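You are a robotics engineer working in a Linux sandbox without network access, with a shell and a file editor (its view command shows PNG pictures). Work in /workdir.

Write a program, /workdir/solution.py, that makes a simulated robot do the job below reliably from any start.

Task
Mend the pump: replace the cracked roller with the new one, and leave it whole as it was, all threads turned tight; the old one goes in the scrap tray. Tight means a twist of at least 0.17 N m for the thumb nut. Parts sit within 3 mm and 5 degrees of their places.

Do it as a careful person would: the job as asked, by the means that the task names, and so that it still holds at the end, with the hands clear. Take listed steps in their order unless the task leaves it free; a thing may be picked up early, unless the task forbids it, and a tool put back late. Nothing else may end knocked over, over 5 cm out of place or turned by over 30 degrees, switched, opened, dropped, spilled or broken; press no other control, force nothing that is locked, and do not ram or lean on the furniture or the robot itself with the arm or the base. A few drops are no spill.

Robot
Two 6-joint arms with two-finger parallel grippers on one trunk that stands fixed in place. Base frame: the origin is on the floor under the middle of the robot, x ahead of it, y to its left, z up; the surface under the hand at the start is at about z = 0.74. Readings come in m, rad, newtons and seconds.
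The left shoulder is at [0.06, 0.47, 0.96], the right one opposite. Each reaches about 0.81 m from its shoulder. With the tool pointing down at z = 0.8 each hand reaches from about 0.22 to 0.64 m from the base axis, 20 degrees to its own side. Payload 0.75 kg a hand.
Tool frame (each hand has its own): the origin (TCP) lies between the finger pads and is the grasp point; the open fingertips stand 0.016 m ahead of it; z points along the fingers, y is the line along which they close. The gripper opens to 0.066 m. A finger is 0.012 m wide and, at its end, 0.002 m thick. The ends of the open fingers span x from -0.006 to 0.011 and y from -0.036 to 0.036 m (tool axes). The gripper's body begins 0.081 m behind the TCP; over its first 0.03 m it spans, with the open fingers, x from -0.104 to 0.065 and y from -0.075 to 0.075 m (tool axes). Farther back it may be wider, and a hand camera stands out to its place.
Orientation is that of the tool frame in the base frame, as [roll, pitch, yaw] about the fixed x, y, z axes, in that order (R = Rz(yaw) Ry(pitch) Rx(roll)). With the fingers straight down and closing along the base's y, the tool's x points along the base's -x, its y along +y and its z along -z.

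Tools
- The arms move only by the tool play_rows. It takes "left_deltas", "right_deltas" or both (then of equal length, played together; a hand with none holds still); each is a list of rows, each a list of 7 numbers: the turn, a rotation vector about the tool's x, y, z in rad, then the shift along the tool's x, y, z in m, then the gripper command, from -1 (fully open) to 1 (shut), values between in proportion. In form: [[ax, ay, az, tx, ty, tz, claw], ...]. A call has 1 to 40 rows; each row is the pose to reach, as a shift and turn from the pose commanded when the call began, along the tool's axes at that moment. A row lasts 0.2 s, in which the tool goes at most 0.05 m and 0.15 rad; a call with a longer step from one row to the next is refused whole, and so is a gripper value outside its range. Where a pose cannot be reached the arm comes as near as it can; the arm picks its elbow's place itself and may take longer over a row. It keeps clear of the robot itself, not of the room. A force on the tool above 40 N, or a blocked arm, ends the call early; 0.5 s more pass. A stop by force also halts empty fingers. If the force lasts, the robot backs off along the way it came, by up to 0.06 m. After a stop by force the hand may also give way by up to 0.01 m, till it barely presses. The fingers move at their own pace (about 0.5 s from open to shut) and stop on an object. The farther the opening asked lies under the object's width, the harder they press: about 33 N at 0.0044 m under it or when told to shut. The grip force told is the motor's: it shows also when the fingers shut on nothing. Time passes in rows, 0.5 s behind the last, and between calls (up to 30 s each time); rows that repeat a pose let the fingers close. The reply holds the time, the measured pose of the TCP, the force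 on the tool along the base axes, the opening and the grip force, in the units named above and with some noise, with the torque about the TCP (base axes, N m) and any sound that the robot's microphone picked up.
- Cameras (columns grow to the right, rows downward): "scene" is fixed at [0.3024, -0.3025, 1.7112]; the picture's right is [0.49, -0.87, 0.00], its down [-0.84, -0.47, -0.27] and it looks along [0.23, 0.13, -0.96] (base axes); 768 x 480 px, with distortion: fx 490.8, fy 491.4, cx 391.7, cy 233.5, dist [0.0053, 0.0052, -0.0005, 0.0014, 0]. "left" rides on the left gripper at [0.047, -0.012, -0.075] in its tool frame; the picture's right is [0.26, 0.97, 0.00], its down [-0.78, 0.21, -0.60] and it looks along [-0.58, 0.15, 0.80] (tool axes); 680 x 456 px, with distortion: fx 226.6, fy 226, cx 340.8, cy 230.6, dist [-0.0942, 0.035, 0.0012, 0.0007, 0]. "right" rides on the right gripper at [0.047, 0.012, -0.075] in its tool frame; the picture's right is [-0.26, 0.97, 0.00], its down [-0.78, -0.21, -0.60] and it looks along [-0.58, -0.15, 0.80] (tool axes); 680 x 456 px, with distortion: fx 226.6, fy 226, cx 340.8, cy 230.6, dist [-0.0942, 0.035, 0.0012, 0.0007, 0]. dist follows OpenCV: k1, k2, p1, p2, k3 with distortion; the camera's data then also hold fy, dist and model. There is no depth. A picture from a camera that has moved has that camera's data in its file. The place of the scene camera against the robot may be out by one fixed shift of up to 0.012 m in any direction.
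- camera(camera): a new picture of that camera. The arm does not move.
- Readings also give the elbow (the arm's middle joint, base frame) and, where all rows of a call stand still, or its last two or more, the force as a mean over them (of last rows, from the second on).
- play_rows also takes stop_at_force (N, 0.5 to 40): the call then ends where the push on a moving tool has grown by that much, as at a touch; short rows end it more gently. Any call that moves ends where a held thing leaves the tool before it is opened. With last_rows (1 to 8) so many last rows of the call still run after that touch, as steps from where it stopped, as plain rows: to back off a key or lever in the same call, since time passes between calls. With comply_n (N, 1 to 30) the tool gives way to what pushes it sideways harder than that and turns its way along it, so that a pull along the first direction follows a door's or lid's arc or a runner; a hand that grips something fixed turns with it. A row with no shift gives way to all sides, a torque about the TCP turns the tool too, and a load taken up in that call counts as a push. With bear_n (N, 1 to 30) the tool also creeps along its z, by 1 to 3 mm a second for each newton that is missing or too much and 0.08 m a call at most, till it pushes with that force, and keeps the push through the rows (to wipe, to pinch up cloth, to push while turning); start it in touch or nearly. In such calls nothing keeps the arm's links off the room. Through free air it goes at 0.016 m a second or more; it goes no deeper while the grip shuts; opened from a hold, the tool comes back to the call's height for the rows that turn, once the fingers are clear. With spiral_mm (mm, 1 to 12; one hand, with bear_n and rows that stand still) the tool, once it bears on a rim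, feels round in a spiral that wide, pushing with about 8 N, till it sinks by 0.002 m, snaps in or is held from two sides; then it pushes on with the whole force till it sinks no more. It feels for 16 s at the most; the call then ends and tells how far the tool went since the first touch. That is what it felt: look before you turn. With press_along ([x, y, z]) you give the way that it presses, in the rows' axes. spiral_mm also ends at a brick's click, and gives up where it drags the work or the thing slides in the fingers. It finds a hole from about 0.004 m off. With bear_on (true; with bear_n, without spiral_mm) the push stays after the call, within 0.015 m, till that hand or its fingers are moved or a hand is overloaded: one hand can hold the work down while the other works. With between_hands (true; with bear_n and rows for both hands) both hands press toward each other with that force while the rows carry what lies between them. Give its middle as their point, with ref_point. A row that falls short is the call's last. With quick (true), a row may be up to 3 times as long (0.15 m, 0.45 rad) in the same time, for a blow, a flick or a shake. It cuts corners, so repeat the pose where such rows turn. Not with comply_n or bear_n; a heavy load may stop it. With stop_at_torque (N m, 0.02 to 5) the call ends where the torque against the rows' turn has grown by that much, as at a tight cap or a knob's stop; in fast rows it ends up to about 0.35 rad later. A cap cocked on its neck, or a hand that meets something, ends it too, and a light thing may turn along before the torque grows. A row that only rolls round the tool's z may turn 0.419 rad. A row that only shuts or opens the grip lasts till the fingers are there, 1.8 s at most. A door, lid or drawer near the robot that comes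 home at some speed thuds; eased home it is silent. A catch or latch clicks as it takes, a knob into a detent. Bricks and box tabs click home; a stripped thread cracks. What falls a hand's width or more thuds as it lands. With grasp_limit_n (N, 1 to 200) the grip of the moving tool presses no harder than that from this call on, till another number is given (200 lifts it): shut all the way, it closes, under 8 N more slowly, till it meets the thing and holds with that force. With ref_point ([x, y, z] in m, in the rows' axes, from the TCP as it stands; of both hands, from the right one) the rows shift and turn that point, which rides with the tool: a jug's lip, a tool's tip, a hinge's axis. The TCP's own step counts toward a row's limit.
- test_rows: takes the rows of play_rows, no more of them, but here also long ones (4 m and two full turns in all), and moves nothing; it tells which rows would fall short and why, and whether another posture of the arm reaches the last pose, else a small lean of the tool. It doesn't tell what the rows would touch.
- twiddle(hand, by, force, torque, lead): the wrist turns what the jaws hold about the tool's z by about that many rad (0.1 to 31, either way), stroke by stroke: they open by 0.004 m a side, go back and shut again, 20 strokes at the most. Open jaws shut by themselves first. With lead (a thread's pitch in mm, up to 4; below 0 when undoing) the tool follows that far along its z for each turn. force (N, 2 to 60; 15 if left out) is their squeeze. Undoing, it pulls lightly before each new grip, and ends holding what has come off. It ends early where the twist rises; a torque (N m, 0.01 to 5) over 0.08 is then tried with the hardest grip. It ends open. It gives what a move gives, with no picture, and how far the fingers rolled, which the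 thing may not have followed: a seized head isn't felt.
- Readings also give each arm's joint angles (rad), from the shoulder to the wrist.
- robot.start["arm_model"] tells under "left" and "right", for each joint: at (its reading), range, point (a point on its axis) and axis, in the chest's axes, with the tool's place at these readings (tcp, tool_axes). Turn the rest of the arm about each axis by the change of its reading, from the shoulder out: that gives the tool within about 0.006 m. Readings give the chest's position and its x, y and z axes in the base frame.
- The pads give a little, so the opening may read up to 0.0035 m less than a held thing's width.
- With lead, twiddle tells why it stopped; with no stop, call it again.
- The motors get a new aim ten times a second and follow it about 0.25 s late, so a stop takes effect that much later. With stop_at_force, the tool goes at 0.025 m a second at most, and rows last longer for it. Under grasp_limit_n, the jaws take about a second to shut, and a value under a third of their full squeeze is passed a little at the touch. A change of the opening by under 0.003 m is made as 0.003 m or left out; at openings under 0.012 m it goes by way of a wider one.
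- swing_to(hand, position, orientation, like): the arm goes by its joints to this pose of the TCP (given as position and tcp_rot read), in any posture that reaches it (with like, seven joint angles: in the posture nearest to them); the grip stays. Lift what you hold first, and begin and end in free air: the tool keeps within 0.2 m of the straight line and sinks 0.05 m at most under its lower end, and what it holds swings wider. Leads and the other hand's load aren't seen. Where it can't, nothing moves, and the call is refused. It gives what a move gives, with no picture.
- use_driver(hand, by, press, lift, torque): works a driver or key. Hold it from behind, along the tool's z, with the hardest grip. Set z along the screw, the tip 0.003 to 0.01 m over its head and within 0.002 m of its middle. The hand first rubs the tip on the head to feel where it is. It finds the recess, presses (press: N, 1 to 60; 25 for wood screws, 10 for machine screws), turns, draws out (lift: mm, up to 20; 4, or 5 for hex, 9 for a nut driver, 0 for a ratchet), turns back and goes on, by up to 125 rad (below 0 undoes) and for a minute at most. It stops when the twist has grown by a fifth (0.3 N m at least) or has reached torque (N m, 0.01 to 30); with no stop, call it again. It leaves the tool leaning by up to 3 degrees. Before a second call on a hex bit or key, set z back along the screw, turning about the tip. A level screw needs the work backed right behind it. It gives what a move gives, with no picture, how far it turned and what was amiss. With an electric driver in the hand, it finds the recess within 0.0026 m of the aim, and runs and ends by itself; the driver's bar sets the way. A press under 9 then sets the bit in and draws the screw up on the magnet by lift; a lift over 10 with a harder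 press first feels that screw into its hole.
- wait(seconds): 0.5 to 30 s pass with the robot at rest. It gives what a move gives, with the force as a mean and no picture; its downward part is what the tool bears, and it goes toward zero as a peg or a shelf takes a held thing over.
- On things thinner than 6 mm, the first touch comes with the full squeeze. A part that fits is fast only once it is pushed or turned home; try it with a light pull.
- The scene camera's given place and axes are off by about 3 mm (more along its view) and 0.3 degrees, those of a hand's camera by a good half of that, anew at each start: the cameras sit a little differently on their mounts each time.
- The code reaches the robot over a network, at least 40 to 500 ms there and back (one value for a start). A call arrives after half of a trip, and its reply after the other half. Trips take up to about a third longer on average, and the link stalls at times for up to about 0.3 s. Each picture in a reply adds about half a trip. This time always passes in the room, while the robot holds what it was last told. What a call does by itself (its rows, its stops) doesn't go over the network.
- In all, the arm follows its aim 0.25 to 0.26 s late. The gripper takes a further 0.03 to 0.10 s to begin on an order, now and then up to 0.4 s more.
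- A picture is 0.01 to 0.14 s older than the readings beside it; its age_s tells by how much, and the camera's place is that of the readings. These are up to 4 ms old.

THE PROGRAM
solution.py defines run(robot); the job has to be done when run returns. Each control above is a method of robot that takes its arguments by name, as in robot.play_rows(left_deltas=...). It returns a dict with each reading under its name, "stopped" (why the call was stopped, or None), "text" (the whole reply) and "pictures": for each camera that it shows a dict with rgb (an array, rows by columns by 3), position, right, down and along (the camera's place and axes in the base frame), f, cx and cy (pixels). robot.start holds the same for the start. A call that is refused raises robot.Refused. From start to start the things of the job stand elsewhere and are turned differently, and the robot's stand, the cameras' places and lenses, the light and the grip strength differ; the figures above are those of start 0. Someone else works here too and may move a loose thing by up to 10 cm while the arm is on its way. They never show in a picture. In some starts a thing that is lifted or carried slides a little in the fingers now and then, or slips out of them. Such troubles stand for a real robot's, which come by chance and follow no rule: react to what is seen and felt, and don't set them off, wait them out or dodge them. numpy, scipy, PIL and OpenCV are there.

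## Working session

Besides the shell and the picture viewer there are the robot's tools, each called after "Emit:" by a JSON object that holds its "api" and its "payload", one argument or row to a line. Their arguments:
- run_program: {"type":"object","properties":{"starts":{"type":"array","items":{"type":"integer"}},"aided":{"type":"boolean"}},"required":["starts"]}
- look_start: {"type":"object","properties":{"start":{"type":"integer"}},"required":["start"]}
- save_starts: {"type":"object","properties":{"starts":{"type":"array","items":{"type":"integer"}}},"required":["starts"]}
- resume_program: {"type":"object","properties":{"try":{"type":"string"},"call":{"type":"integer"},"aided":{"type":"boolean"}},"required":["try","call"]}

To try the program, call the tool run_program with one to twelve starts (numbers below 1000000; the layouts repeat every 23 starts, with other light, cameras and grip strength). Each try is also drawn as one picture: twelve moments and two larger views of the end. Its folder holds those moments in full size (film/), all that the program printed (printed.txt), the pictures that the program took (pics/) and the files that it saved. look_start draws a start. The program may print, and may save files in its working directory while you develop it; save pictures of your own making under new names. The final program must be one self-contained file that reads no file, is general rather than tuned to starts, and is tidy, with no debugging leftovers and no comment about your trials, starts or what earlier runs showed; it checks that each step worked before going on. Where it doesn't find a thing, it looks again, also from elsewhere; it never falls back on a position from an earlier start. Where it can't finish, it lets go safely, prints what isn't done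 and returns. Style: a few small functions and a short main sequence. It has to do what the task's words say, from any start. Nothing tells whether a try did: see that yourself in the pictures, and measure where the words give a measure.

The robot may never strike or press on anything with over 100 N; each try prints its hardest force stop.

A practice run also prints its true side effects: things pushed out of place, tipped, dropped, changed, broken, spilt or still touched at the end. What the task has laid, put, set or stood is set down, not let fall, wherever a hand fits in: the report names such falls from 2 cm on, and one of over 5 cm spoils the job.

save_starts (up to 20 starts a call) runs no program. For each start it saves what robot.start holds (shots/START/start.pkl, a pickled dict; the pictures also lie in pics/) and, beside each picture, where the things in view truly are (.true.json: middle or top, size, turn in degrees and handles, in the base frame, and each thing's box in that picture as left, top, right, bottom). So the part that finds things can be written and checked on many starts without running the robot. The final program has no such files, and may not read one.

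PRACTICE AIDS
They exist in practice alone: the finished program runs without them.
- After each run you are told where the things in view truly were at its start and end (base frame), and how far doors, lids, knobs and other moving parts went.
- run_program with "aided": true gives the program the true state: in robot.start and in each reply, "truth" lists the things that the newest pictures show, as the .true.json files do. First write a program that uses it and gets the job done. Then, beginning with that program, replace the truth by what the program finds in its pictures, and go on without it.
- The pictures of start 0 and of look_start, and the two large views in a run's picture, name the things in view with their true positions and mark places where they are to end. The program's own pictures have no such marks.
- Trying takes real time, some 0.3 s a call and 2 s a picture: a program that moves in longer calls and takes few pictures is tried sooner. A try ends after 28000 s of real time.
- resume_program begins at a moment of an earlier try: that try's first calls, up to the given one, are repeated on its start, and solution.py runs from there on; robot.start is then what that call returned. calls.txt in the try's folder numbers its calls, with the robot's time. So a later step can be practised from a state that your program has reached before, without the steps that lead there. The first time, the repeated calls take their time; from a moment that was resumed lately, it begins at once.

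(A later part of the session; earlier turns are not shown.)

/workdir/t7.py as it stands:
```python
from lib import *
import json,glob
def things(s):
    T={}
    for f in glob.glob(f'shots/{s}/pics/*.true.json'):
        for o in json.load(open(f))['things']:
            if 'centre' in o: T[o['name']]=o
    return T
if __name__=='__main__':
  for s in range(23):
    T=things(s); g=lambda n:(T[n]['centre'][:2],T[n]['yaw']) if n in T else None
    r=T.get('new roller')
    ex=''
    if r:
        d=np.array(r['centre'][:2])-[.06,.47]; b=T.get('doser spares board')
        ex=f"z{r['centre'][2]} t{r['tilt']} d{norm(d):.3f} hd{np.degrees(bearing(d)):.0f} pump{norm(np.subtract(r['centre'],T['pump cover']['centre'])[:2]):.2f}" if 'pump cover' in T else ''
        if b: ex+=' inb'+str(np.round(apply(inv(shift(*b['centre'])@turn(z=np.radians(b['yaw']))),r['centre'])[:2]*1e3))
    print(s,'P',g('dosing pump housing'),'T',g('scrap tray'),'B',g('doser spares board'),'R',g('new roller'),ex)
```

```bash
cd /workdir && cat src/e_job.py | tail -n +331; cat src/z_run.py; cat b.sh
```

```text
        """Of the poses that an upright part's symmetry allows, choose the one that lets the hand face it."""
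        if upright(part.pose):
            angle = self.hand.heading(part.pose) - bearing(-(part.pose @ held)[:, 0])
            part.pose = part.pose @ turn(z=angle if part.play else angle - wrap(angle, np.pi))

    def hand_for(self, part):
        """The hand that takes a part to where it belongs."""
        return self.nearest((self.tray if part is self.old else self.pump).pose)

    def fetch(self, part, goal):
        """Get a part into the hand that serves its goal, held as that goal needs it."""
        hand = self.hand_for(part)
        if part in self.mounted:
            self.use(self.nearest(self.pump.pose))
            self.take(part, part.grasp(self.hand, self.seat(part)))
            if self.hand is hand:
                return
            self.set_aside(hand)
        self.bring(part, hand)
        self.use(hand)
        held = part.grasp(hand, goal)
        self.square_up(part, held)
        self.take(part, held)

    def press_home(self, part):
        """Lower the load onto its seat, ever more firmly where it sticks once it is in. True if it gets there."""
        hand, push, before = self.hand, 0.003, 1
        while push < 0.02:
            miss = gap(self.seat(part), hand.pose @ inv(self.held))
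            left = -miss[2]
            print('  press', mm(miss), hand.force)  # DBG
            if left > before - 0.001:
                if left < 0.0025:
                    self.check_hold(self.sight())
                    return (hand.pose @ inv(self.held) - self.seat(part))[2, 3] < 0.003
                if left > part.rise - 0.003:
                    break
                push += 0.005
            before = left
            try:
                hand.slide(np.r_[miss[:2], -min(left, 0.009) - push], free=False)
            except Trouble:
                break
        return False

    def mount(self, part):
        if part in self.mounted:
            return
        self.fetch(part, self.seat(part))
        hand = self.hand
        hand.hover(self.seat(part) @ self.held, part.rise + 0.014)
        for k in range(8):
            if not self.check_hold(self.sight()):
                raise Trouble(f"the {part.name} sits askew in the fingers")
            home = self.seat(part) @ self.held
            way = apply(turn(z=2.4 * k), [0.0005 * np.sqrt(k), 0, part.rise + 0.005])
            hand.go(hand.offset(hand.angles(home), way), speed=0.04)
            hand.settle(shift(*way) @ home, 0.0005)
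            if self.press_home(part):
                break
            hand.slide(UP * (home[2, 3] - hand.pose[2, 3] + part.rise + 0.013), free=False)
        else:
            raise Trouble(f"the {part.name} does not go onto its seat")
        self.mounted.append(part)
        self.let_go()
        view = self.sight()
        if not self.seated(part, self.measure(part, view, self.seat(part))):
            raise Trouble(f"the {part.name} does not sit as it should")

    def seated(self, part, pose):
        """Whether a part at this pose is on its seat; a nut's is anywhere along its thread."""
        off, height = inv(self.seat(part)) @ pose, pose[2, 3] - TABLE
        if part in self.nuts:
            off[2, 3] = height - np.clip(height, TIGHT, LOOSE)
        return norm(off[:3, 3]) < 0.0028 and tilt(off) < 0.08 and upright(off)

    def set_to(self, nut):
        """Bring the fingers round a nut on the pump. Gives the widest sweep that the arm has there."""
        self.use(self.nearest(self.seat(nut)))
        self.reach_for(nut, nut.grasp(self.hand, self.seat(nut)))
        return self.hand.take_stance()

    def stroke(self, nut, sweep, force):
        """Swing back with open fingers, grip the nut and turn it from -sweep to sweep. Gives the twist at the end."""
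        hand, hold, height = self.hand, UP * 0.0075, nut.seat[2, 3] - PITCH * sweep / np.pi
        hand.wind(apply(nut.pose, hold), -sweep, 0.036)
        with suppress(Trouble):
            nut.pose = self.measure(nut, hand.look(), shift(*nut.pose[:3, 3]))
        miss = apply(nut.pose, hold) - hand.pose[:3, 3]
        print('    miss', mm(np.r_[miss, 0, 0, 0]))  # DBG
        if norm(miss[:2]) > 0.0025 or abs(miss[2]) > 0.004:
            hand.settle(shift(*miss) @ hand.pose, 0.002, 0.0035)
        nut.seat[2, 3] = min(nut.seat[2, 3], height)  # the safe guess, should the stroke be cut short
        hand.wind(hand.pose[:3, 3], sweep, 0, force)
        state(hand, f'stroke {sweep:.2f} twist {hand.twist:.2f}'); print([(o['centre'][2], o['yaw']) for o in LOG[-1][7] or [] if 'nut' in o['name'] and norm(o['centre'] - nut.pose[:3, 3]) < .03])  # DBG
        if hand.opening < 0.018:
            raise Trouble("the fingers lost the thumb nut")
        nut.seat[2, 3] = np.clip(height, TIGHT, LOOSE)
        return hand.twist

    def unscrew(self, nut):
        """Spin a nut up to just short of its thread's end, then turn on and pull by turns till it comes off."""
        widest = self.set_to(nut)
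        left = (LOOSE - nut.seat[2, 3]) / PITCH * np.pi - 0.65
        if left > 0:
            self.stroke(nut, -0.4, HARD)
            for _ in range(count := int(left / widest) + 1):
                self.stroke(nut, -left / count, GENTLE)
        for _ in range(10):
            self.stroke(nut, -min(0.7, widest), GENTLE)
            if self.lift(nut):
                return self.hand.rise()
        self.leave(nut)
        raise Trouble("the thumb nut does not come off")

    def tighten(self, nut):
        """Spin a nut down, then feel for its seat in short strokes, and go on till the twist has been firm."""
        widest = self.set_to(nut)
        twist, firmness = self.stroke(nut, 0.25, HARD), 0
        while twist < SEATED and (left := (nut.seat[2, 3] - TIGHT) / PITCH * np.pi) > 0.9:
            self.stroke(nut, min(left - 0.6, widest), GENTLE)
        for _ in range(30):
            twist = self.stroke(nut, 0.1 if twist > SEATED else 0.25, HARD)
            firmness += np.clip(twist - SEATED, 0, 0.12)
            if firmness > 0.21:
                return self.leave(nut)
        self.leave(nut)
        raise Trouble("the thumb nut does not get tight")

    def fasten(self, nut):
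        if nut not in self.mounted:
            nut.seat[2, 3] = LOOSE
        self.mount(nut)
        self.tighten(nut)

    def leave(self, nut):
        """Draw the fingers off a nut, and check that it has come as far as it was turned."""
        hand = self.hand
        hand.wind(hand.pose[:3, 3], 0, 0.038)
        hand.slide(UP * 0.035)
        height = self.measure(nut, self.sight(), self.seat(nut))[2, 3] - TABLE
        hand.rise()
        if abs(height - nut.seat[2, 3]) > 0.0025:
            nut.seat[2, 3] = np.clip(height - PITCH, TIGHT, LOOSE)
            raise Trouble("the thumb nut has not followed the fingers")

    def look_round(self):
        for hand in self.hands:
            hand.park()
            hand.see_fingers()
        self.find_pump()
        self.find(self.tray)
        with suppress(Trouble):
            self.find(self.board)
        self.new.pose = self.board.pose

    def lay_ready(self):
        self.find(self.new)
        self.bring(self.new, self.hand_for(self.new))

    def take_off(self, part):
        if part not in self.mounted:
            return self.find(part)
        if part in self.nuts:
            self.unscrew(part)
        else:
            self.fetch(part, self.seat(part))
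        self.set_aside()

    def spot_crack(self):
        """The cracked roller is the one that has gone brown."""
        tops = np.array([disc(7.5, 94, x) for x in (-PIN_X, PIN_X)])
        brown = np.median(self.visit_pump().tones(apply(self.pump.pose, tops)) @ [1, -1, 0], axis=1)
        print('brown', brown)  # DBG
        if not brown.min() < min(brown.max() - 0.3, 0.5):
            raise Trouble("the rollers cannot be told apart")
        way = np.sign(brown[1] - brown[0])
        self.old.seat[0, 3] = way * PIN_X / 1000
        self.new.seat = self.old.seat @ shift(-way * 0.0007)  # its rim has to get past the tube

    def in_tray(self, part):
        self.find(self.tray)
        self.find(part)
        middle = apply(inv(self.tray.pose) @ part.pose, UP * part.height / 2)
        return (abs(middle) < [0.06, 0.045, 0.03]).all()

    def scrap(self, part):
        if part in self.mounted or not self.in_tray(part):
            self.fetch(part, self.tray.pose)
            self.find(self.tray)
            spot = shift(*self.tray.pose[:2, 3], TABLE + 0.004)
            self.put(spot @ turn(z=self.hand.heading(spot) - bearing(-self.held[:, 0])))

    def recover(self):
        """Come clear with empty fingers, whatever was going on."""
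        hand, part = self.hand, self.load
        if part:
            hand.grip(0)
        if part and hand.opening < EMPTY:
            part.pose, self.load = hand.pose @ inv(self.held), None
        if not self.load:
            hand.grip(min(hand.opening + 0.012, max(hand.width, 0.037)))
        if hand.pose[2, 3] < TRAVEL - 0.02:
            hand.slide(UP * 0.04, free=False)
        hand.rise()
        if self.load:
            self.set_aside()

    def grope(self, part):
        """Feel for the cover's handle on the pump, since a clear thing does not show there. Gives its pose, or None."""
        hand, held = self.hand, part.grasp(self.hand, self.seat(part))
        hand.width = 0.036
        hand.hover(self.seat(part) @ held, 0.035)
        self.sight()
        hand.settle(shift(z=0.02) @ self.seat(part) @ held, 0.002)
        for hand.width in (0.036, 0.036, 0.036, 0.036, 0.028, 0.02, 0):
            hand.slide(-UP * min(gap(hand.pose, self.seat(part) @ held)[2], 0.005), free=False)
            state(hand, 'grope')  # DBG
        return hand.pose @ inv(held) if hand.opening > EMPTY else None

    def clear_pump(self, part):
        """See whether a part is on its seat. If it lies on the pump in any other way, take it off."""
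        pose = self.find_on_pump(part) if part.opaque else self.grope(part)
        if part in self.mounted:
            self.mounted.remove(part)
        if pose is None:
            return
        part.pose = pose
        if not part.opaque:
            self.lift(part)
        elif self.seated(part, pose):
            return self.mounted.append(part)
        else:
            self.square_up(part)
            self.take(part, self.roomy_grasp(part))
        self.set_aside()

    def review(self, part=None):
        """Look what has become of the pump, and of a part that was last seen on or over it."""
        self.find_pump()
        if part and self.place(part) is not None and apart(self.place(part), self.pump.pose) < 0.15:
            self.clear_pump(part)

    def attempt(self, step, *part):
        for again in range(TRIES):
            try:
                if again:
                    self.recover()
                    self.review(*part)
                step(*part)
                return True
            except (Trouble, self.robot.Refused) as trouble:
                print(f"Trouble: {trouble}.")
                state(self.hand, 'trouble'); truth(self.robot)  # DBG
        return False

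    def steps(self):
        yield "find the pump and the scrap tray", self.look_round
        yield "lay the new roller ready", self.lay_ready
        for part in (*self.nuts, self.cover, self.bridge):
            yield f"take off the {part.name}", self.take_off, part
        yield "tell which roller is cracked", self.spot_crack
        yield "put it in the scrap tray", self.scrap, self.old
        for part in (self.new, self.bridge, self.cover):
            yield f"mount the {part.name}", self.mount, part
        for nut in self.nuts:
            yield "screw a thumb nut on tight", self.fasten, nut
        yield "check the scrap tray", self.scrap, self.old


def run(robot):
    robot = Counting(robot)  # DBG
    job = Job(robot)
    steps = list(job.steps())
    if RESUME: job = restore(robot._r, RESUME[0]); steps = list(job.steps())[RESUME[1]:]  # DBG
    while steps and job.attempt(*steps[0][1:]):
        steps.pop(0)
        checkpoint(job, str(14 - len(steps)))  # DBG
        if 14 - len(steps) == STOP: break  # DBG
    with suppress(Trouble, robot.Refused):
        if steps:
            job.recover()
        job.hand.park()
    print("Not done: " + "; ".join(step[0] for step in steps) + "." if steps else "The pump is mended.")
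    dump(LOG, 'log.pkl'); dump(MOVES, 'moves.pkl')  # DBG
#!/bin/bash
# usage: b.sh [extra python line]   (debug build)
cd /workdir; cat src/[a-f]_*.py src/dbg.py > lib.py; (cat lib.py; if [ -f "$1" ]; then cat $1; else cat src/z_run.py; echo "$1"; fi) > solution.py; python -c "import ast;ast.parse(open('solution.py').read())"
```

```bash
cd /workdir && cat src/b_shapes.py src/c_vision.py
```

```text
# ---------------------------------------------------------------- shapes
# A shape is a list of convex solids (points, layer, edge). A solid hides the outlines of those of its own and lower
# layers. Its own outline is not used, or darker or lighter than what lies round it, or either.

UNUSED, DARK, LIGHT, EITHER = 0, 1, -1, 2


def disc(radius, z, x=0.0, y=0.0):
    """Points of a level circle; all shapes are given in mm."""
    a = np.linspace(0, 2 * np.pi, 48, endpoint=False)
    return np.c_[x + radius * np.cos(a), y + radius * np.sin(a), np.full(48, z)] / 1000


def ends(radius, low, high, layer, edge, x=0.0):
    """The two ends of a cylinder or a hole, each of which shows from its own side only."""
    return [(disc(radius, low, x)[::-1], layer, edge), (disc(radius, high, x), layer, edge)]


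def cylinder(radius, low, high, x=0.0, y=0.0):
    return np.r_[disc(radius, low, x, y), disc(radius, high, x, y)]


def slab(half_x, half_y, low, high, radius):
    return np.vstack([cylinder(radius, low, high, x * (half_x - radius), y * (half_y - radius))
                      for x in (-1, 1) for y in (-1, 1)])


def box(half_x, half_y, low, high, radius):
    a, b = np.mgrid[0:np.pi / 2:4j, 0:np.pi / 2:4j].reshape(2, -1)
    corner = np.array([half_x, half_y, (high - low) / 2]) + radius * (
        np.c_[np.cos(a) * np.cos(b), np.sin(a) * np.cos(b), np.sin(b)] - 1)
    signs = np.mgrid[-1:2:2, -1:2:2, -1:2:2].reshape(3, -1).T
    return ((corner * signs[:, None]).reshape(-1, 3) + [0, 0, (low + high) / 2]) / 1000


def placed(shape, pose, layer=0, used=True):
    return [(apply(pose, points), own + layer, edge if used else UNUSED) for points, own, edge in shape]


def finger_shape(opening):
    tip = [[8.4, 0, 15.2], [-1.3, 0, 15.2], [8.4, 2.4, 15.2], [-1.3, 2.4, 15.2],
           [19.9, 5.3, -40], [-20.9, 5.3, -40], [19.9, 24, -40], [-20.9, 24, -40]]
    root = [[x, y, z] for x, z in ((20, -35), (-20, -35), (31, -47), (28, -62), (-29, -62)) for y in (4, 27)]
    return [((np.array(points) / 1000 + [0, opening / 2, -0.013]) * [1, side, 1], layer, edge)
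            for side in (-1, 1) for points, layer, edge in ((tip, 50, DARK), (root, 51, UNUSED))]


def gripper_points(opening):
    """Points along the fingers' edges and over the underside of the gripper's body."""
    edges = [np.vstack(np.linspace(points[:4], points[4:], 15)) for points, _, _ in finger_shape(opening)[::2]]
    return np.vstack(edges + [disc(radius, -94, -20) for radius in range(25, 90, 10)])


STUD_X, PIN_X = 61.1, 17.2
HOUSING = [(box(77.9, 59.85, 3.1, 63.3, 5.1), 0, DARK), (cylinder(43, 63.3, 75), 1, EITHER), (disc(37, 75), 2, DARK)]
COVER = [(box(15, 6, 36, 52, 1), 0, UNUSED), (cylinder(43, 0, 36), 1, DARK), (box(58, 9, 32, 36, 0.1), 0, EITHER)]
BRIDGE = [(box(27.05, 8.05, 0.2, 11.3, 1), 0, EITHER)]
for way in (-1, 1):
    HOUSING += [(cylinder(8, 63.3, 106.5, way * STUD_X), 3, EITHER),  # post
                (cylinder(3, 106.5, 123, way * STUD_X), 4, UNUSED),  # stud
                (cylinder(11, 66, 94, way * PIN_X), 3, UNUSED)]  # roller
    HOUSING += [(cylinder(6, way * 43, way * 72, x, 69.2)[:, [0, 2, 1]], 1, UNUSED) for x in (-16, 16)]  # tube ends
    COVER += [(cylinder(11, 32, 36, way * STUD_X), 1, EITHER), (disc(3.6, 34, way * STUD_X), 2, EITHER)]
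    BRIDGE += ends(3.9, 0.2, 11.3, 2, EITHER, way * PIN_X)
NUT = [(np.r_[cylinder(12.9, 5.3, 16.6), cylinder(11.7, 4.7, 17.6)], 1, DARK), (cylinder(7, 0, 4.7), 1, DARK),
       (disc(4, 0)[::-1], 2, DARK), (disc(3.3, 17.7), 2, DARK)]
ROLLER = [(cylinder(11, 0, 28), 0, EITHER), *ends(11, 0, 28, 1, EITHER), *ends(3.9, 0, 28, 2, DARK)]
TRAY = [(slab(64, 49, 1.5, 24, 8), 0, DARK)]
BOARD = [(slab(50, 50, 0, 8, 10), 0, DARK)]

# ---------------------------------------------------------------- vision

WIDE = (14, 10, 6, 4, 3, 2, 2)  # how far edges are sought, in pixels, round by round
CELL = 0.002
BENCH = np.mgrid[0.17:0.78:CELL, -0.6:0.6:CELL, TABLE:TABLE:1j][..., 0].transpose(1, 2, 0)


def flat(points):
    return points[..., :2] / np.maximum(points[..., 2:], 1e-3)


class View:
    """A picture with its lens, and its camera's pose in the base frame, which may be `askew` by so many rad."""

    def __init__(self, picture, askew=0.005):
        self.image = cv2.GaussianBlur(picture["rgb"].astype(np.float32), (0, 0), 0.6)
        self.f, self.askew = picture["f"], askew
        self.raw = {k: v for k, v in picture.items()}  # DBG
        self.lens = np.array([[self.f, 0, picture["cx"]], [0, picture.get("fy", self.f), picture["cy"]], [0, 0, 1]])
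        self.dist = np.array(picture.get("dist", np.zeros(5)), float)
        axes = np.c_[picture["right"], picture["down"], picture["along"]]
        self.pose = frame(Rotation.from_matrix(axes).as_matrix(), picture["position"])

    def pixels(self, rays):
        x, y = rays[..., 0], rays[..., 1]
        k1, k2, p1, p2, k3 = self.dist
        r = np.minimum(x * x + y * y, 5)
        gain = 1 + r * (k1 + r * (k2 + r * k3))
        bent = [x * gain + 2 * p1 * x * y + p2 * (r + 2 * x * x), y * gain + 2 * p2 * x * y + p1 * (r + 2 * y * y)]
        return np.stack(bent, -1) * self.lens.diagonal()[:2] + self.lens[:2, 2]

    def project(self, points):
        return self.pixels(flat(apply(inv(self.pose), points)))

    def shows(self, pixels):
        return ((pixels > 3) & (pixels < np.array(self.image.shape[1::-1]) - 4)).all(-1)

    def colours(self, pixels):
        pixels = np.clip(pixels, -9, 9999).astype(np.float32)
        return cv2.remap(self.image, pixels[..., 0], pixels[..., 1], cv2.INTER_CUBIC, borderMode=cv2.BORDER_REPLICATE)

    def averted(self, points):
        """Whether these points (camera frame) form a disc that does not show its face."""
        if len(points) != 48:
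            return False
        across = points[24] - points[0]
        return np.cross(across, unit(points[36] - points[12])) @ points[0] * self.f > -3.5 * points[0] @ points[0]

    def outline(self, shape):
        """Visible points on a shape's outlines (camera frame), their normals in the picture and their edge kinds."""
        shape = [solid for solid in placed(shape, inv(self.pose)) if not self.averted(solid[0])]
        hulls = []
        for points, _, _ in shape:
            hull = points[cv2.convexHull(flat(points).astype(np.float32), returnPoints=False)[:, 0]]
            sides = np.roll(flat(hull), -1, 0) - flat(hull)
            hulls.append((hull, norm(sides, axis=1), unit(sides[:, ::-1] * [1, -1])))
        found = [np.zeros((0, 6))]
        for (hull, lengths, normals), (_, layer, edge) in zip(hulls, shape):
            if edge == UNUSED or hull[:, 2].min() < 0.01:
                continue
            way_round = np.r_[0, np.cumsum(lengths)]
            at = np.linspace(0, way_round[-1], int(np.clip(way_round[-1] * self.f / 3, 10, 500)), endpoint=False)
            corners = np.c_[flat(hull), 1 / hull[:, 2]]
            x, y, near = (np.interp(at, way_round, np.r_[c, c[0]]) for c in corners.T)
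            rays = np.c_[x, y]
            seen = self.shows(self.pixels(rays))
            for (other, _, outward), (_, other_layer, _) in zip(hulls, shape):
                if other is not hull and other_layer >= layer:
                    seen &= (rays @ outward.T - (flat(other) * outward).sum(1)).max(1) > 2.5 / self.f
            side = np.searchsorted(way_round, at, "right") - 1
            found.append(np.c_[rays / near[:, None], 1 / near, normals[side], np.full(len(at), edge)][seen])
        found = np.vstack(found)
        return found[:, :3], found[:, 3:5], found[:, 5]

    def edges(self, rays, normals, kinds, reach):
        """The best edge within `reach` pixels along each normal, and how clear it is (0 to 1)."""
        steps = np.arange(-reach - 1, reach + 1.1, 0.5)
        lines = rays[:, None] + steps[:, None] * normals[:, None] / self.f
        beside = normals[:, None, ::-1] * [1, -1] / self.f
        colours = sum(self.colours(self.pixels(lines + k * beside)) for k in (-1, 0, 1)) / 3
        change = colours[:, 2:] - colours[:, :-2]
        slope = norm(change, axis=2) * ((kinds[:, None] == EITHER) | (change.sum(2) * kinds[:, None] > 0))
        before, peak, after, steps = slope[:, :-2], slope[:, 1:-1], slope[:, 2:], steps[2:-2]
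        merit = peak * (peak > before) * (peak >= after) * np.exp(-0.7 * (steps / reach) ** 2)
        best = np.arange(len(rays)), merit.argmax(1)
        fine = (after - before)[best] / np.maximum((2 * peak - before - after)[best], 1e-6)
        offsets = steps[best[1]] + np.clip(fine, -1, 1) / 4
        return rays + normals * offsets[:, None] / self.f, np.clip((peak[best] - 3) / 10, 0, 1) * (merit[best] > 0)

    def fit(self, shape, pose, others, slack, reaches=WIDE[2:]):
        """Move a shape from its likely pose onto the picture's edges; slack: how far it may go on its own six axes.

        Gives the pose, the share of the outline that lies on edges, and the fit's information matrix."""
        likely, prior = pose, np.diag(1 / np.square(slack))
        for reach in reaches:
            points, normals, kinds = self.outline(placed(shape, pose) + others)
            if len(points) < 12:
                return pose, 0.0, prior
            targets, clear = self.edges(flat(points), normals, kinds, reach)
            own = apply(inv(pose) @ self.pose, points)
            for _ in range(4):
                to_camera = inv(self.pose) @ pose
                points = apply(to_camera, own)
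                miss = ((targets - flat(points)) * normals).sum(1) * self.f
                pull = np.c_[normals, -(normals * flat(points)).sum(1)] / points[:, 2:] * self.f @ to_camera[:3, :3]
                jacobian = np.c_[pull, np.cross(own, pull)]
                weighted = jacobian.T * clear / (1 + (4 * miss / reach) ** 2) ** 2
                information = weighted @ jacobian + prior
                step = np.linalg.solve(information, weighted @ miss - prior @ gap(inv(likely) @ pose, np.eye(4)))
                pose = pose @ moved(np.eye(4), step)
        return pose, float(np.mean((abs(miss) < 1) * (clear > 0.2))), information

    def contrast(self, shape, poses, others):
        """How well the outline of a shape lies along edges of the picture, for many poses close to the first."""
        points, normals, kinds = self.outline(placed(shape, poses[0]) + others)
        if len(points) < 12:
            return np.zeros(len(poses))
        some = slice(None, None, len(points) // 200 + 1)
        moves = inv(self.pose) @ np.array(poses) @ inv(poses[0]) @ self.pose
        rays = flat(points[some] @ moves[:, :3, :3].transpose(0, 2, 1) + moves[:, None, :3, 3])
        out = normals[some] * 2 / self.f
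        across, along = (self.colours(self.pixels(rays + d)) - self.colours(self.pixels(rays - d))
                         for d in (out, out[:, ::-1] * [1, -1]))
        right_way = (kinds[some] == EITHER) | (across.sum(2) * kinds[some] > 0)
        return (np.sqrt(norm(across, axis=2)) * right_way - np.sqrt(norm(along, axis=2))).mean(1)

    def search(self, shape, pose, others, reach, step, turns=(0,)):
        """The best of the poses on a level grid round the given one."""
        grid = np.arange(-round(reach / step), round(reach / step) + 1) * step
        shifts = np.array([shift()] + [shift(x, y) for x in grid for y in grid])
        poses = [shifts @ pose @ turn(z=angle) for angle in turns]
        scores = np.concatenate([self.contrast(shape, group, others) for group in poses])
        return np.concatenate(poses)[scores.argmax()]

    def tones(self, points):
        """Redness, blueness and brightness (logarithmic) at a grid of points; NaN outside the picture."""
        rays = flat(apply(inv(self.pose), points))
        pixels = self.pixels(np.clip(rays, -3, 3))
        tones = np.log(np.maximum(self.colours(pixels), 0) + 10) @ [[1, 0, 1 / 3], [-1, -1, 1 / 3], [0, 1, 1 / 3]]
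        return np.where(self.shows(pixels)[..., None], tones, np.nan)

    def likeness(self, thing, points):
        """How much the colours at a grid of points are like the thing's (0 to 1)."""
        table = self.tones(BENCH)
        tones = self.tones(points) - np.median(table[table[..., 2] >= np.nanquantile(table[..., 2], 0.6)], axis=0)
        return np.nan_to_num(np.exp(-np.square((cv2.GaussianBlur(tones, (3, 3), 0) - thing.tone) / thing.spread).sum(2) / 2))

    def patches(self, thing):
        """Places, the best first, where a patch of the thing's colour and size shows on the table."""
        alike, size = self.likeness(thing, BENCH + UP * thing.height / 2), thing.radius / CELL
        inner, outer = (cv2.GaussianBlur(alike, (0, 0), k * size) for k in (0.5, 2))
        _, blobs, measures, _ = cv2.connectedComponentsWithStats((inner > 0.12).astype(np.uint8))
        merit = (inner - 1.1 * outer) * (measures[blobs, cv2.CC_STAT_AREA] < 18 * size ** 2) * (BENCH[..., 0] < 0.72)
        places = []
        while len(places) < 4 and merit.max() > 0.02:
            places.append(BENCH.reshape(-1, 3)[merit.argmax()])
            merit[norm(BENCH - places[-1], axis=2) < 2 * thing.radius] = 0
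        return places

    def match(self, thing, place, others):
        """The way of lying near a place that suits the picture best, and how well it does."""
        fits = []
        for rest in thing.rests:
            step = 0.001 + 0.04 * thing.radius
            turns = np.arange(0, np.pi, 2 * step / thing.radius)
            pose = self.search(placed(thing.shape, rest), shift(*place), others, 10 * step, step, turns) @ rest
            pose, quality, _ = self.fit(thing.shape, pose, others, np.r_[[0.005] * 3, self.askew + 0.2 * abs(pose[2, :3])])
            seen, whole = (len(self.outline(placed(thing.shape, pose) + hiding)[0]) for hiding in (others, []))
            share = seen / max(whole, 1) * self.shows(self.project(apply(pose, thing.points))).mean()
            fits.append((pose, quality * min(share / 0.5, 1)))
        return max(fits, key=lambda fit: fit[1])

    def perches(self, thing, pump):
        """Guesses at where a thing may rest on the pump: on its housing, among its rollers or on its cover."""
        turns = np.arange(0, np.pi, 0.005 / thing.radius)
        return [self.search(placed(thing.shape, rest), pump @ shift(z=height), [], 0.075, 0.0025, turns) @ rest
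                for height in (0.0633, 0.085, 0.111) for rest in thing.rests]


def fit_all(thing, pose, looks):
    """Fit a thing to several views, each given with what hides things in it. Gives the pose and how well it suits."""
    slack, body = np.array([0.001] * 3 + [0.025] * 3), thing.shape[0][0]
    for k, scale in enumerate((6, 3, 1), 1):
        fits = [view.fit(thing.shape, pose, others, scale * slack, WIDE[k:]) for view, others in looks]
        weights = [(quality ** 4 + 1e-6) * inv(inv(information) + np.diag(slack ** 2)) for _, quality, information in fits]
        pull = sum(weight @ gap(inv(pose) @ fit[0], shift()) for weight, fit in zip(weights, fits))
        pose = pose @ moved(shift(), np.linalg.solve(sum(weights), pull))
    alike = max(view.likeness(thing, apply(pose, [0.7 * body + 0.3 * body.mean(0)])).mean() for view, _ in looks)
    return pose, np.mean(sorted(fit[1] for fit in fits)[-2:]) * (alike > 0.3)


class Thing:
    """A shape that stands on its origin. Its tone is told against the table's; it can rest on so many sides."""

    def __init__(self, name, shape, tone, sides=1):
        self.name, self.shape, self.tone, self.pose = name, shape, np.array(tone), None
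        self.opaque = [] if shape is COVER else shape
        self.points = np.vstack([solid[0] for solid in shape])
        self.radius, self.height = norm(self.points[:, :2], axis=1).max(), shape[0][0][:, 2].max()
        self.spread = np.r_[[0.012 + 0.25 * norm(tone[:2]) + 0.03 * abs(tone[2])] * 2, 0.3 + 0.15 * abs(tone[2])]
        tipped = [turn(x=k * np.pi / 2) @ shift(z=-self.height / 2) for k in range(1, sides)]
        self.rests = [shift()] + [shift(z=-self.foot(pose)) @ pose for pose in tipped]

    def foot(self, pose):
        return apply(pose, self.points)[:, 2].min()

    def rest(self, pose):
        """The way of resting that is nearest to a pose."""
        return max(self.rests, key=lambda rest: rest[2, :3] @ pose[2, :3])

    def resting(self, pose):
        """The pose into which the thing settles when it is let go."""
        base = pose @ inv(self.rest(pose))
        return shift(*base[:2, 3], self.foot(pose)) @ turn(z=bearing(base[:, 0])) @ self.rest(pose)
```

```bash
cd /workdir && cat src/dbg.py e23.py sub.py tr.sh v.sh m.sh t35.py; ls runs runs/041; cat mock.py | head -50
```

```text
import pickle
np.set_printoptions(suppress=True,linewidth=200,precision=4)
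_N=[0]
def mm(e): return str(np.round(np.array(e[:3])*1e3,1))+str(np.round(np.degrees(e[3:]),1))
def show(view,shape,tag,k=2):
    im=(255*(np.clip(cv2.resize(view.image[...,::-1],None,fx=k,fy=k,interpolation=cv2.INTER_CUBIC),0,255)/255.)**0.7).astype(np.uint8)
    if shape:
        for p in (view.pixels(flat(view.outline(shape)[0]))+.5)*k-.5: cv2.circle(im,tuple(np.rint(p).astype(int)),1,(0,255,0),-1)
    _N[0]+=1
    if tag: cv2.imwrite(f'd{_N[0]:03d}_{tag}.jpg',im)
    return im
def truth(robot,names=None):
    if 'truth' not in robot.start: return
    r=robot.camera(camera='scene')
    for o in r.get('truth',[]):
        if 'centre' in o and (names is None or any(n in o['name'] for n in names)): print('   T',o['name'],o['centre'],o['yaw'],o['tilt'],end=';')
    print()
def extra(r): return [l for l in r['text'].split('\n') if not l.startswith(('left_','right_','chest'))]
def state(h,tag=''): print(tag,'t',h.reply['clock'],'p',np.round(h.pose[:3,3]*1e3,1),'op',h.opening,'F',h.force,'M',h.moment,'gf',h.reply[h.side+'_finger_force'],[l for l in extra(h.reply)[1:] if 'joints allow' not in l])
def heading(h,p): return bearing(np.array(p[:2])-h.points[1][:2])
def pump_truth(t):
    T={o['name']:o for o in t}; c=T['pump cover']['centre']
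    return shift(c[0],c[1],0.74)@turn(z=np.radians(T['pump cover']['yaw']))
class Counting:
    def __init__(s,robot,n=0): TOFILE.append(1); s._r,s.n,s.start,s.Refused=robot,n,robot.start,robot.Refused
    def __getattr__(s,name):
        f=getattr(s._r,name)
        def call(**kw):
            if name=='play_rows' and DROP and DROP[0].load is DROP[1]:
                key=next(k for k in kw if 'deltas' in k); rows=np.array(kw[key])
                way=np.cumsum(norm(np.diff(np.r_[np.zeros((1,3)),rows[:,3:6]],axis=0),axis=1))
                if way[-1]>DROP[2]:
                    k=np.searchsorted(way,DROP[2]); rows=rows[:k+3]; rows[k:,6]=1-2*(DROP[0].hand.opening+.012)/OPEN
                    print('! DROP',DROP[1].name); DROP.clear()
                    f(**{key:rows.tolist()}); r=f(**{key:[[0]*6+[1]]*3}); s.n+=2; s.last=r
                    return {**r,'stopped':'injected drop'}
                DROP[2]-=way[-1]
            r=f(**kw); s.n+=1; s.last=r
            return r
        return call
LOG=[]
DROP=[]
RESUME=None
STOP=99
MOVES=[]
import io
class _P(pickle.Pickler):
    def persistent_id(s,o):
        if isinstance(o,Counting): return 'robot'
        if isinstance(o,type) and o.__name__ in ('Job','Hand','Part','View','Thing'): return o.__name__
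class _U(pickle.Unpickler):
    def persistent_load(s,i): return s.robot if i=='robot' else globals()[i]
def dump(o,path):
    with open(path,'wb') as f: _P(f).dump(o)
def load(path,robot=None):
    u=_U(open(path,'rb')); u.robot=robot; return u.load()
def checkpoint(job,name):
    dump((job,job.robot.n),f'ck_{name}.pkl')
    print('== CHECKPOINT',name,'call',job.robot.n,'t',job.hand.reply['clock'])
def restore(robot,path):
    r=Counting(robot); job,r.n=load(path,r); r.last=robot.start
    job.cover.shape=COVER
    return job

import builtins,os
def print(*a,**k):
    if not TOFILE: return builtins.print(*a,**k)
    with open('dbg.txt','a') as f: builtins.print(*a,file=f,**k)
    if a and str(a[0]).startswith(("Not done","The pump")): builtins.print(a[0][:60])
TOFILE=[]
def run(robot):
    rng=np.random.default_rng(int(robot.start['pictures']['scene']['rgb'].sum()))
    robot = Counting(robot)
    job = Job(robot)
    steps = list(job.steps())
    while steps:
        step=steps[0]; DROP.clear()
        if len(step)>2 and rng.random()<.6:
            off=step[1].__name__ in('take_off','scrap')
            DROP[:]=job,step[2],(rng.uniform(.03,.085) if off else rng.uniform(0,.08)) if step[2] is job.cover else rng.uniform(.05,.12) if off else rng.uniform(0.1,.55)
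        if not job.attempt(*step[1:]): break
        steps.pop(0)
        checkpoint(job, str(14 - len(steps)))
    with suppress(Trouble, robot.Refused):
        if steps:
            job.recover()
        job.hand.park()
    print("Not done: " + steps[0][0] + str(len(steps)) if steps else "The pump is mended.")
    dump(LOG, 'log.pkl'); dump(MOVES, 'moves.pkl')
def sub(p,*pairs):
    s=open(p).read()
    for a,b in pairs:
        assert s.count(a)>=1,(p,a)
        s=s.replace(a,b)
    open(p,'w').write(s)
#!/bin/bash
# tr.sh runprefix : troubles in short
for d in /workdir/runs/$1*; do echo "== $(basename $d)"; grep -hoE "(Trouble: .{0,75}|! DROP.*|== CHECKPOINT [0-9]+| on pump.{0,42}|Not done.{0,30}|The pump is mended)" $d/dbg.txt | sed -E 's/== CHECKPOINT /#/; s/Trouble: /T:/; s/stopped in row [0-9]+ //; s/ +/ /g; s/ on pump [a-z ]+/ on /; s/\]\[.*/]/; s/T:injected drop.//; s/the force on the tool passed its limit at/F/; s/ \(the read.*//' | tr '\n' ' '; echo; done
#!/bin/bash
# v.sh run from to : condensed log between checkpoints
sed -n "/CHECKPOINT $2 /,/CHECKPOINT $3 /p" $(ls /workdir/runs/$1/dbg.txt /workdir/runs/$1/printed.txt 2>/dev/null | head -1) | grep -v "^   T " | sed -E 's/(miss|press) (\[[^]]*\])\[[^]]*\]/\1 \2/; s/ M \[[^]]*\]//; s/; the commanded pose is now the measured one//; s/ +/ /g; s/\[ /[/g; s/ \[\]$//' | awk '{ if ($1=="miss") printf "%s", substr($0,6); else printf "\n%s", $0 }' | cut -c1-230
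#!/bin/bash
# m.sh run cols scale n1 n2 ...
cd /workdir; r=$1; c=$2; s=$3; shift 3; f=""; for n in "$@"; do f="$f $(ls runs/$r/d$(printf %03d $n)_*)"; done
python mont.py $c $f; python -c "
import cv2; im=cv2.imread('v/m.png'); cv2.imwrite('v/m.png',cv2.resize(im,None,fx=$s,fy=$s,interpolation=cv2.INTER_AREA))"
from t7 import *
class R:
    Refused=Exception
for s in range(23):
    R.start=pickle.load(open(f'shots/{s}/start.pkl','rb')); T=things(s); job=Job(R); job.pump.pose=pump_truth(T.values())
    c=T['cracked roller']['centre']; job.old.seat=shift(np.sign(apply(inv(job.pump.pose),c)[0])*PIN_X/1000,0,.066)
    h=job.nearest(job.pump.pose); out=f'{s} {h.side[0]} '
    for part in (*job.nuts,job.cover,job.bridge,job.old):
        p=job.seat(part); t=p@part.grasp(h,p)
        out+=f"| {part.name[:3]} r{apart(h.shoulder,p):.2f} {tilt(t):.2f} s{t[2,1]:.2f} "
    print(out)
runs:
003_start0
004_start0
004_start1
005_start1
006_start10
006_start19
006_start4
007_start19
008_start4
009_start4
010_start0
010_start12
011_start0
012_start4
013_start4
014_start0
015_start4
016_start4
017_start4
018_start4
019_start4
020_start4
021_start4
022_start4
023_start4
024_start4
025_start0
025_start4
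026_start4
026_start8
028_start0
028_start4
029_start0
030_start0
031_start0
031_start1
032_start0
032_start1
033_start12
033_start17
034_start1
034_start17
035_start118
035_start134
036_start122
036_start129
036_start130
036_start133
036_start136
036_start137
037_start230
037_start231
037_start232
037_start234
037_start235
037_start236
037_start238
037_start239
037_start240
037_start241
037_start242
037_start243
038_start234
038_start242
038_start243
039_start300
039_start301
039_start302
039_start303
039_start304
039_start305
039_start306
039_start307
039_start308
039_start309
039_start311
039_start312
040_start320
040_start321
040_start322
040_start323
040_start324
040_start325
040_start326
040_start327
041_start320
041_start321
041_start322
041_start323
041_start324
041_start325
041_start326
041_start327
import sys,runpy,pickle,json,glob,os,numpy as np
from scipy.spatial.transform import Rotation
s=sys.argv[1] if len(sys.argv)>1 else '4'
G=runpy.run_path('/workdir/solution.py')
class Robot:
    class Refused(Exception): pass
    def __init__(r):
        r.start=pickle.load(open(f'/workdir/shots/{s}/start.pkl','rb'))
        r.start['truth']=sum((json.load(open(f))['things'] for f in glob.glob(f'/workdir/shots/{s}/pics/*.true.json')),[])
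        r.H={k:G['Hand'](r,k) for k in ('left','right')}; r.rep={k:v for k,v in r.start.items() if k!='pictures'}; r.rep.update(stopped=None,text='')
    def camera(r,camera): return dict(pictures=r.start['pictures'],truth=r.start['truth'])
    def swing_to(r,hand,position,orientation):
        h=r.H[hand]; h.aim=G['frame'](Rotation.from_euler('xyz',orientation).as_matrix(),position)@h.TIPS
        return r.play_rows(**{hand+'_deltas':[[0]*6+[-1]]})
    def play_rows(r,**kw):
        for k,h in r.H.items():
            rows=kw.get(k+'_deltas')
            if rows is None: continue
            assert 1<=len(rows)<=40,len(rows)
            last=np.eye(4)
            for row in rows:
                S=G['frame'](G['rot'](row[:3]),row[3:6]); d=np.linalg.inv(last)@S; last=S; w=G['rotvec'](d)
                assert np.linalg.norm(d[:3,3])<=.05 and (np.linalg.norm(w)<=.15 or np.linalg.norm(w[:2])+np.linalg.norm(d[:3,3])<1e-6 and abs(w[2])<=.419),(w,d[:3,3])
                assert -1<=row[6]<=1
                h.q=h.solve(h.chain,h.aim@np.linalg.inv(h.TIPS)@S@h.TIPS,h.q)
            h.aim=h.aim@np.linalg.inv(h.TIPS)@S@h.TIPS
            r.rep.update({k+'_position':(h.aim@np.linalg.inv(h.TIPS))[:3,3],k+'_tcp_rot':Rotation.from_matrix(h.aim[:3,:3]).as_euler('xyz'),k+'_joint angles':np.insert(h.q,2,0),k+'_opening':max(.02,(1-row[6])*.033),'clock':r.rep['clock']+.2*len(rows)+1})
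        return dict(r.rep)
os.makedirs('/tmp/mock',exist_ok=True); os.chdir('/tmp/mock')
G['run'](Robot())ls: cannot access 'runs/041': No such file or directory
```

```bash
cd /workdir && ./tr.sh 041; ./b.sh ""; python t35.py
```

```text
== 041_start320
#1 #2 #3 ! DROP thumb nut   on 0.96 [-61.6 0.1 116.6] #4 ! DROP cover  T:the cover is nowhere to be seen. #5 T:(right hand): F 40  on 0.95 [-0.7 0.4 94.7] T:(right hand): F 40  on 0.93 [-0.5 0.1 94.1] T:(right hand): F 40  on 0.97 [-0.7 0.3 95.2] T:(right hand): F 40  on 0.95 [-0.3 0.1 94. ] T:(right hand): F 40 Not done: take off the bridge9 
== 041_start321
#1 #2 ! DROP thumb nut   on 1.0 [ 60.9 0.3 117.6] #3 ! DROP thumb nut   on 0.96 [-61. 0.1 116.3] #4 T:the cover does not come free. #5 #6 #7 ! DROP cracked roller   on 0.88 [-17.1 -0. 66.3] #8 #9 ! DROP bridge   on 0.98 [ 0.2 -0.3 95. ] #10 ! DROP cover  #11 ! DROP thumb nut  #12 ! DROP thumb nut  #13 #14 The pump is mended 
== 041_start322
#1 #2 #3 #4 ! DROP cover  #5 #6 #7 #8 ! DROP new roller  #9 #10 ! DROP cover  #11 #12 ! DROP thumb nut   on 0.17 [-58.1 3.3 117.9]  on 0.38 [ 73.8 -9.5 108.1]  on 0.34 [ 83.6 0.1 101.7]  on 0.34 [-58.1 42. 75.9] #13 #14 The pump is mended 
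== 041_start323
#1 #2 ! DROP thumb nut   on 0.94 [ 61.9 -0.9 116.2] #3 ! DROP thumb nut   on 0.91 [-62.4 -1.2 115.1] #4 ! DROP cover  #5 ! DROP bridge   on 0.0 [-1. 1.3 96.3]  on 0.0 [-50.1 -44.8 63.6]  on 0.0 [ 1.9 -100.8 61.7]  on 0.0 [-25.1 26.8 60.5] #6 #7 ! DROP cracked roller   on 0.85 [-17.2 0.7 67.5] #8 #9 ! DROP bridge  #10 ! DROP cover  #11 #12 ! DROP thumb nut   on 0.19 [-57.8 0.6 113.6]  on 0.43 [75.7 -4.8 95.7]  on 0.36 [86.5 -6.5 86.1]  on 0.41 [ 2.8 18.4 125.6] T:the thumb nut is nowhere to be seen.  on 0.17 [-57.8 0.1 112.7]  on 0.42 [ 78.2 -10.6 107.1]  on 0.37 [86.7 -6.8 86.6]  on 0.38 [ 2.3 18.3 125.4] T:the thumb nut is nowhere to be seen.  on 0.15 [-58.1 -0.2 114.6]  on 0.44 [ 76.1 -6.8 111.5]  on 0.41 [77.2 -5.4 94.2]  on 0.38 [ 2.9 18. 124.4] T:the thumb nut is nowhere to be seen.  on 0.19 [-60.4 1.2 120.9]  on 0.35 [ 76.8 -11.3 107.8]  on 0.42 [78.9 -5.9 93. ]  on 0.4 [ 2.6 18.3 126.2] T:the thumb nut is nowhere to be seen. Not done: screw a thumb nut on tight2 
== 041_start324
#1 #2 ! DROP thumb nut   on 0.0 [ 57.2 2.7 110.4]  on 0.56 [ 37.1 4.8 125.9]  on 0.44 [-4.8 35.1 75.1]  on 0.59 [ 37.1 4.7 125.9] T:the thumb nut is nowhere to be seen.  on 0.0 [ 61.6 3. 118.4]  on 0.66 [ 51.3 -13.2 94.9] T:the thumb nut is not where it should be.  on 0.0 [ 59. 4.4 124.8]  on 0.58 [ 58.9 -15.6 80.1]  on 0.47 [-4.7 35.4 74.4]  on 0.42 [ -4. 16.7 129.5] #3 ! DROP thumb nut   on 0.25 [-62.9 1.2 116. ]  on 0.66 [ 38.9 4.8 126.1] #4 #5 ! DROP bridge   on 0.96 [ 0.1 0.1 94.9] #6 #7 ! DROP cracked roller   on 0.85 [-18.1 0.6 68.3] #8 #9 ! DROP bridge   on 0.0 [ 0.2 0.1 90.7]  on 0.0 [ 14.2 -13.3 65.6]  on 0.0 [12. 74. 59.4]  on 0.0 [11.9 88.3 56.7] #10 ! DROP cover  #11 ! DROP thumb nut  #12 #13 #14 The pump is mended 
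== 041_start325
#1 #2 ! DROP thumb nut   on 1.0 [ 61.3 -0.2 116.9] T:the place is out of reach. T:the place is out of reach. T:the place is out of reach. T:the place is out of reach. Not done: take off the thumb nut12 
== 041_start326
#1 #2 ! DROP thumb nut   on 0.0 [ 57. 0.5 115.6]  on 0.89 [ 5.9 -20.4 129.2] #3 ! DROP thumb nut   on 0.98 [-61.6 0.2 115.8] #4 ! DROP cover  T:the cover is nowhere to be seen. T:the cover is nowhere to be seen. T:the cover is nowhere to be seen. T:the cover is nowhere to be seen. Not done: take off the cover10 
== 041_start327
#1 #2 T:the place is out of reach. T:the place is out of reach. T:the place is out of reach. T:the place is out of reach. T:the place is out of reach. Not done: take off the thumb nut12 
0 r | thu r0.52 0.00 s0.00 | thu r0.63 0.31 s-0.00 | cov r0.58 0.10 s-0.05 | bri r0.58 0.08 s-0.04 | cra r0.56 0.02 s-0.01 
1 l | thu r0.57 0.07 s-0.00 | thu r0.56 0.04 s-0.00 | cov r0.56 0.04 s0.04 | bri r0.56 0.03 s0.03 | cra r0.56 0.03 s0.03 
2 r | thu r0.52 0.00 s0.00 | thu r0.64 0.33 s-0.00 | cov r0.58 0.11 s-0.04 | bri r0.58 0.09 s-0.04 | cra r0.56 0.03 s-0.01 
3 l | thu r0.64 0.33 s0.00 | thu r0.53 0.00 s0.00 | cov r0.59 0.13 s0.06 | bri r0.59 0.11 s0.05 | cra r0.60 0.16 s0.06 
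4 r | thu r0.46 0.00 s0.00 | thu r0.57 0.08 s-0.00 | cov r0.51 0.00 s0.00 | bri r0.51 0.00 s0.00 | cra r0.50 0.00 s0.00 
5 r | thu r0.51 0.00 s0.00 | thu r0.63 0.29 s-0.00 | cov r0.57 0.06 s0.01 | bri r0.57 0.04 s0.01 | cra r0.55 0.00 s0.00 
6 r | thu r0.51 0.00 s0.00 | thu r0.63 0.30 s-0.00 | cov r0.57 0.06 s0.00 | bri r0.57 0.05 s0.00 | cra r0.55 0.00 s0.00 
7 l | thu r0.63 0.31 s0.00 | thu r0.52 0.00 s0.00 | cov r0.57 0.08 s-0.02 | bri r0.57 0.07 s-0.02 | cra r0.59 0.13 s-0.01 
8 r | thu r0.54 0.00 s0.00 | thu r0.62 0.25 s-0.00 | cov r0.58 0.10 s-0.08 | bri r0.58 0.09 s-0.07 | cra r0.57 0.04 s-0.03 
9 r | thu r0.54 0.00 s0.00 | thu r0.58 0.10 s-0.00 | cov r0.56 0.02 s-0.02 | bri r0.56 0.00 s0.00 | cra r0.55 0.00 s0.00 
10 l | thu r0.55 0.01 s-0.00 | thu r0.56 0.04 s0.00 | cov r0.56 0.01 s-0.01 | bri r0.56 0.00 s0.00 | cra r0.55 0.00 s0.00 
11 r | thu r0.52 0.00 s0.00 | thu r0.64 0.34 s-0.00 | cov r0.58 0.11 s-0.03 | bri r0.58 0.10 s-0.03 | cra r0.57 0.03 s-0.00 
12 r | thu r0.54 0.00 s0.00 | thu r0.65 0.38 s-0.00 | cov r0.60 0.17 s-0.07 | bri r0.60 0.15 s-0.06 | cra r0.58 0.09 s-0.03 
13 r | thu r0.57 0.08 s0.00 | thu r0.59 0.13 s-0.00 | cov r0.58 0.09 s-0.09 | bri r0.58 0.08 s-0.08 | cra r0.57 0.06 s-0.06 
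14 r | thu r0.52 0.00 s0.00 | thu r0.62 0.26 s-0.00 | cov r0.57 0.06 s-0.03 | bri r0.57 0.04 s-0.02 | cra r0.55 0.00 s0.00 
15 r | thu r0.54 0.00 s0.00 | thu r0.66 0.41 s-0.00 | cov r0.60 0.18 s-0.05 | bri r0.60 0.17 s-0.04 | cra r0.58 0.10 s-0.01 
16 r | thu r0.50 0.00 s0.00 | thu r0.62 0.25 s0.00 | cov r0.56 0.03 s-0.01 | bri r0.56 0.02 s-0.01 | cra r0.54 0.00 s0.00 
17 r | thu r0.49 0.00 s0.00 | thu r0.61 0.21 s-0.00 | cov r0.55 0.00 s0.00 | bri r0.55 0.00 s0.00 | cra r0.53 0.00 s0.00 
18 r | thu r0.57 0.07 s0.00 | thu r0.52 0.00 s0.00 | cov r0.54 0.00 s0.00 | bri r0.54 0.00 s0.00 | cra r0.55 0.00 s0.00 
19 r | thu r0.48 0.00 s0.00 | thu r0.60 0.18 s-0.00 | cov r0.54 0.00 s0.00 | bri r0.54 0.00 s0.00 | cra r0.52 0.00 s0.00 
20 r | thu r0.53 0.00 s0.00 | thu r0.63 0.31 s-0.00 | cov r0.58 0.11 s-0.06 | bri r0.58 0.10 s-0.06 | cra r0.57 0.04 s-0.02 
21 r | thu r0.52 0.00 s0.00 | thu r0.62 0.27 s0.00 | cov r0.57 0.06 s0.03 | bri r0.57 0.05 s0.03 | cra r0.55 0.00 s0.00 
22 r | thu r0.54 0.00 s0.00 | thu r0.64 0.35 s-0.00 | cov r0.59 0.14 s-0.07 | bri r0.59 0.13 s-0.07 | cra r0.57 0.06 s-0.02 
```

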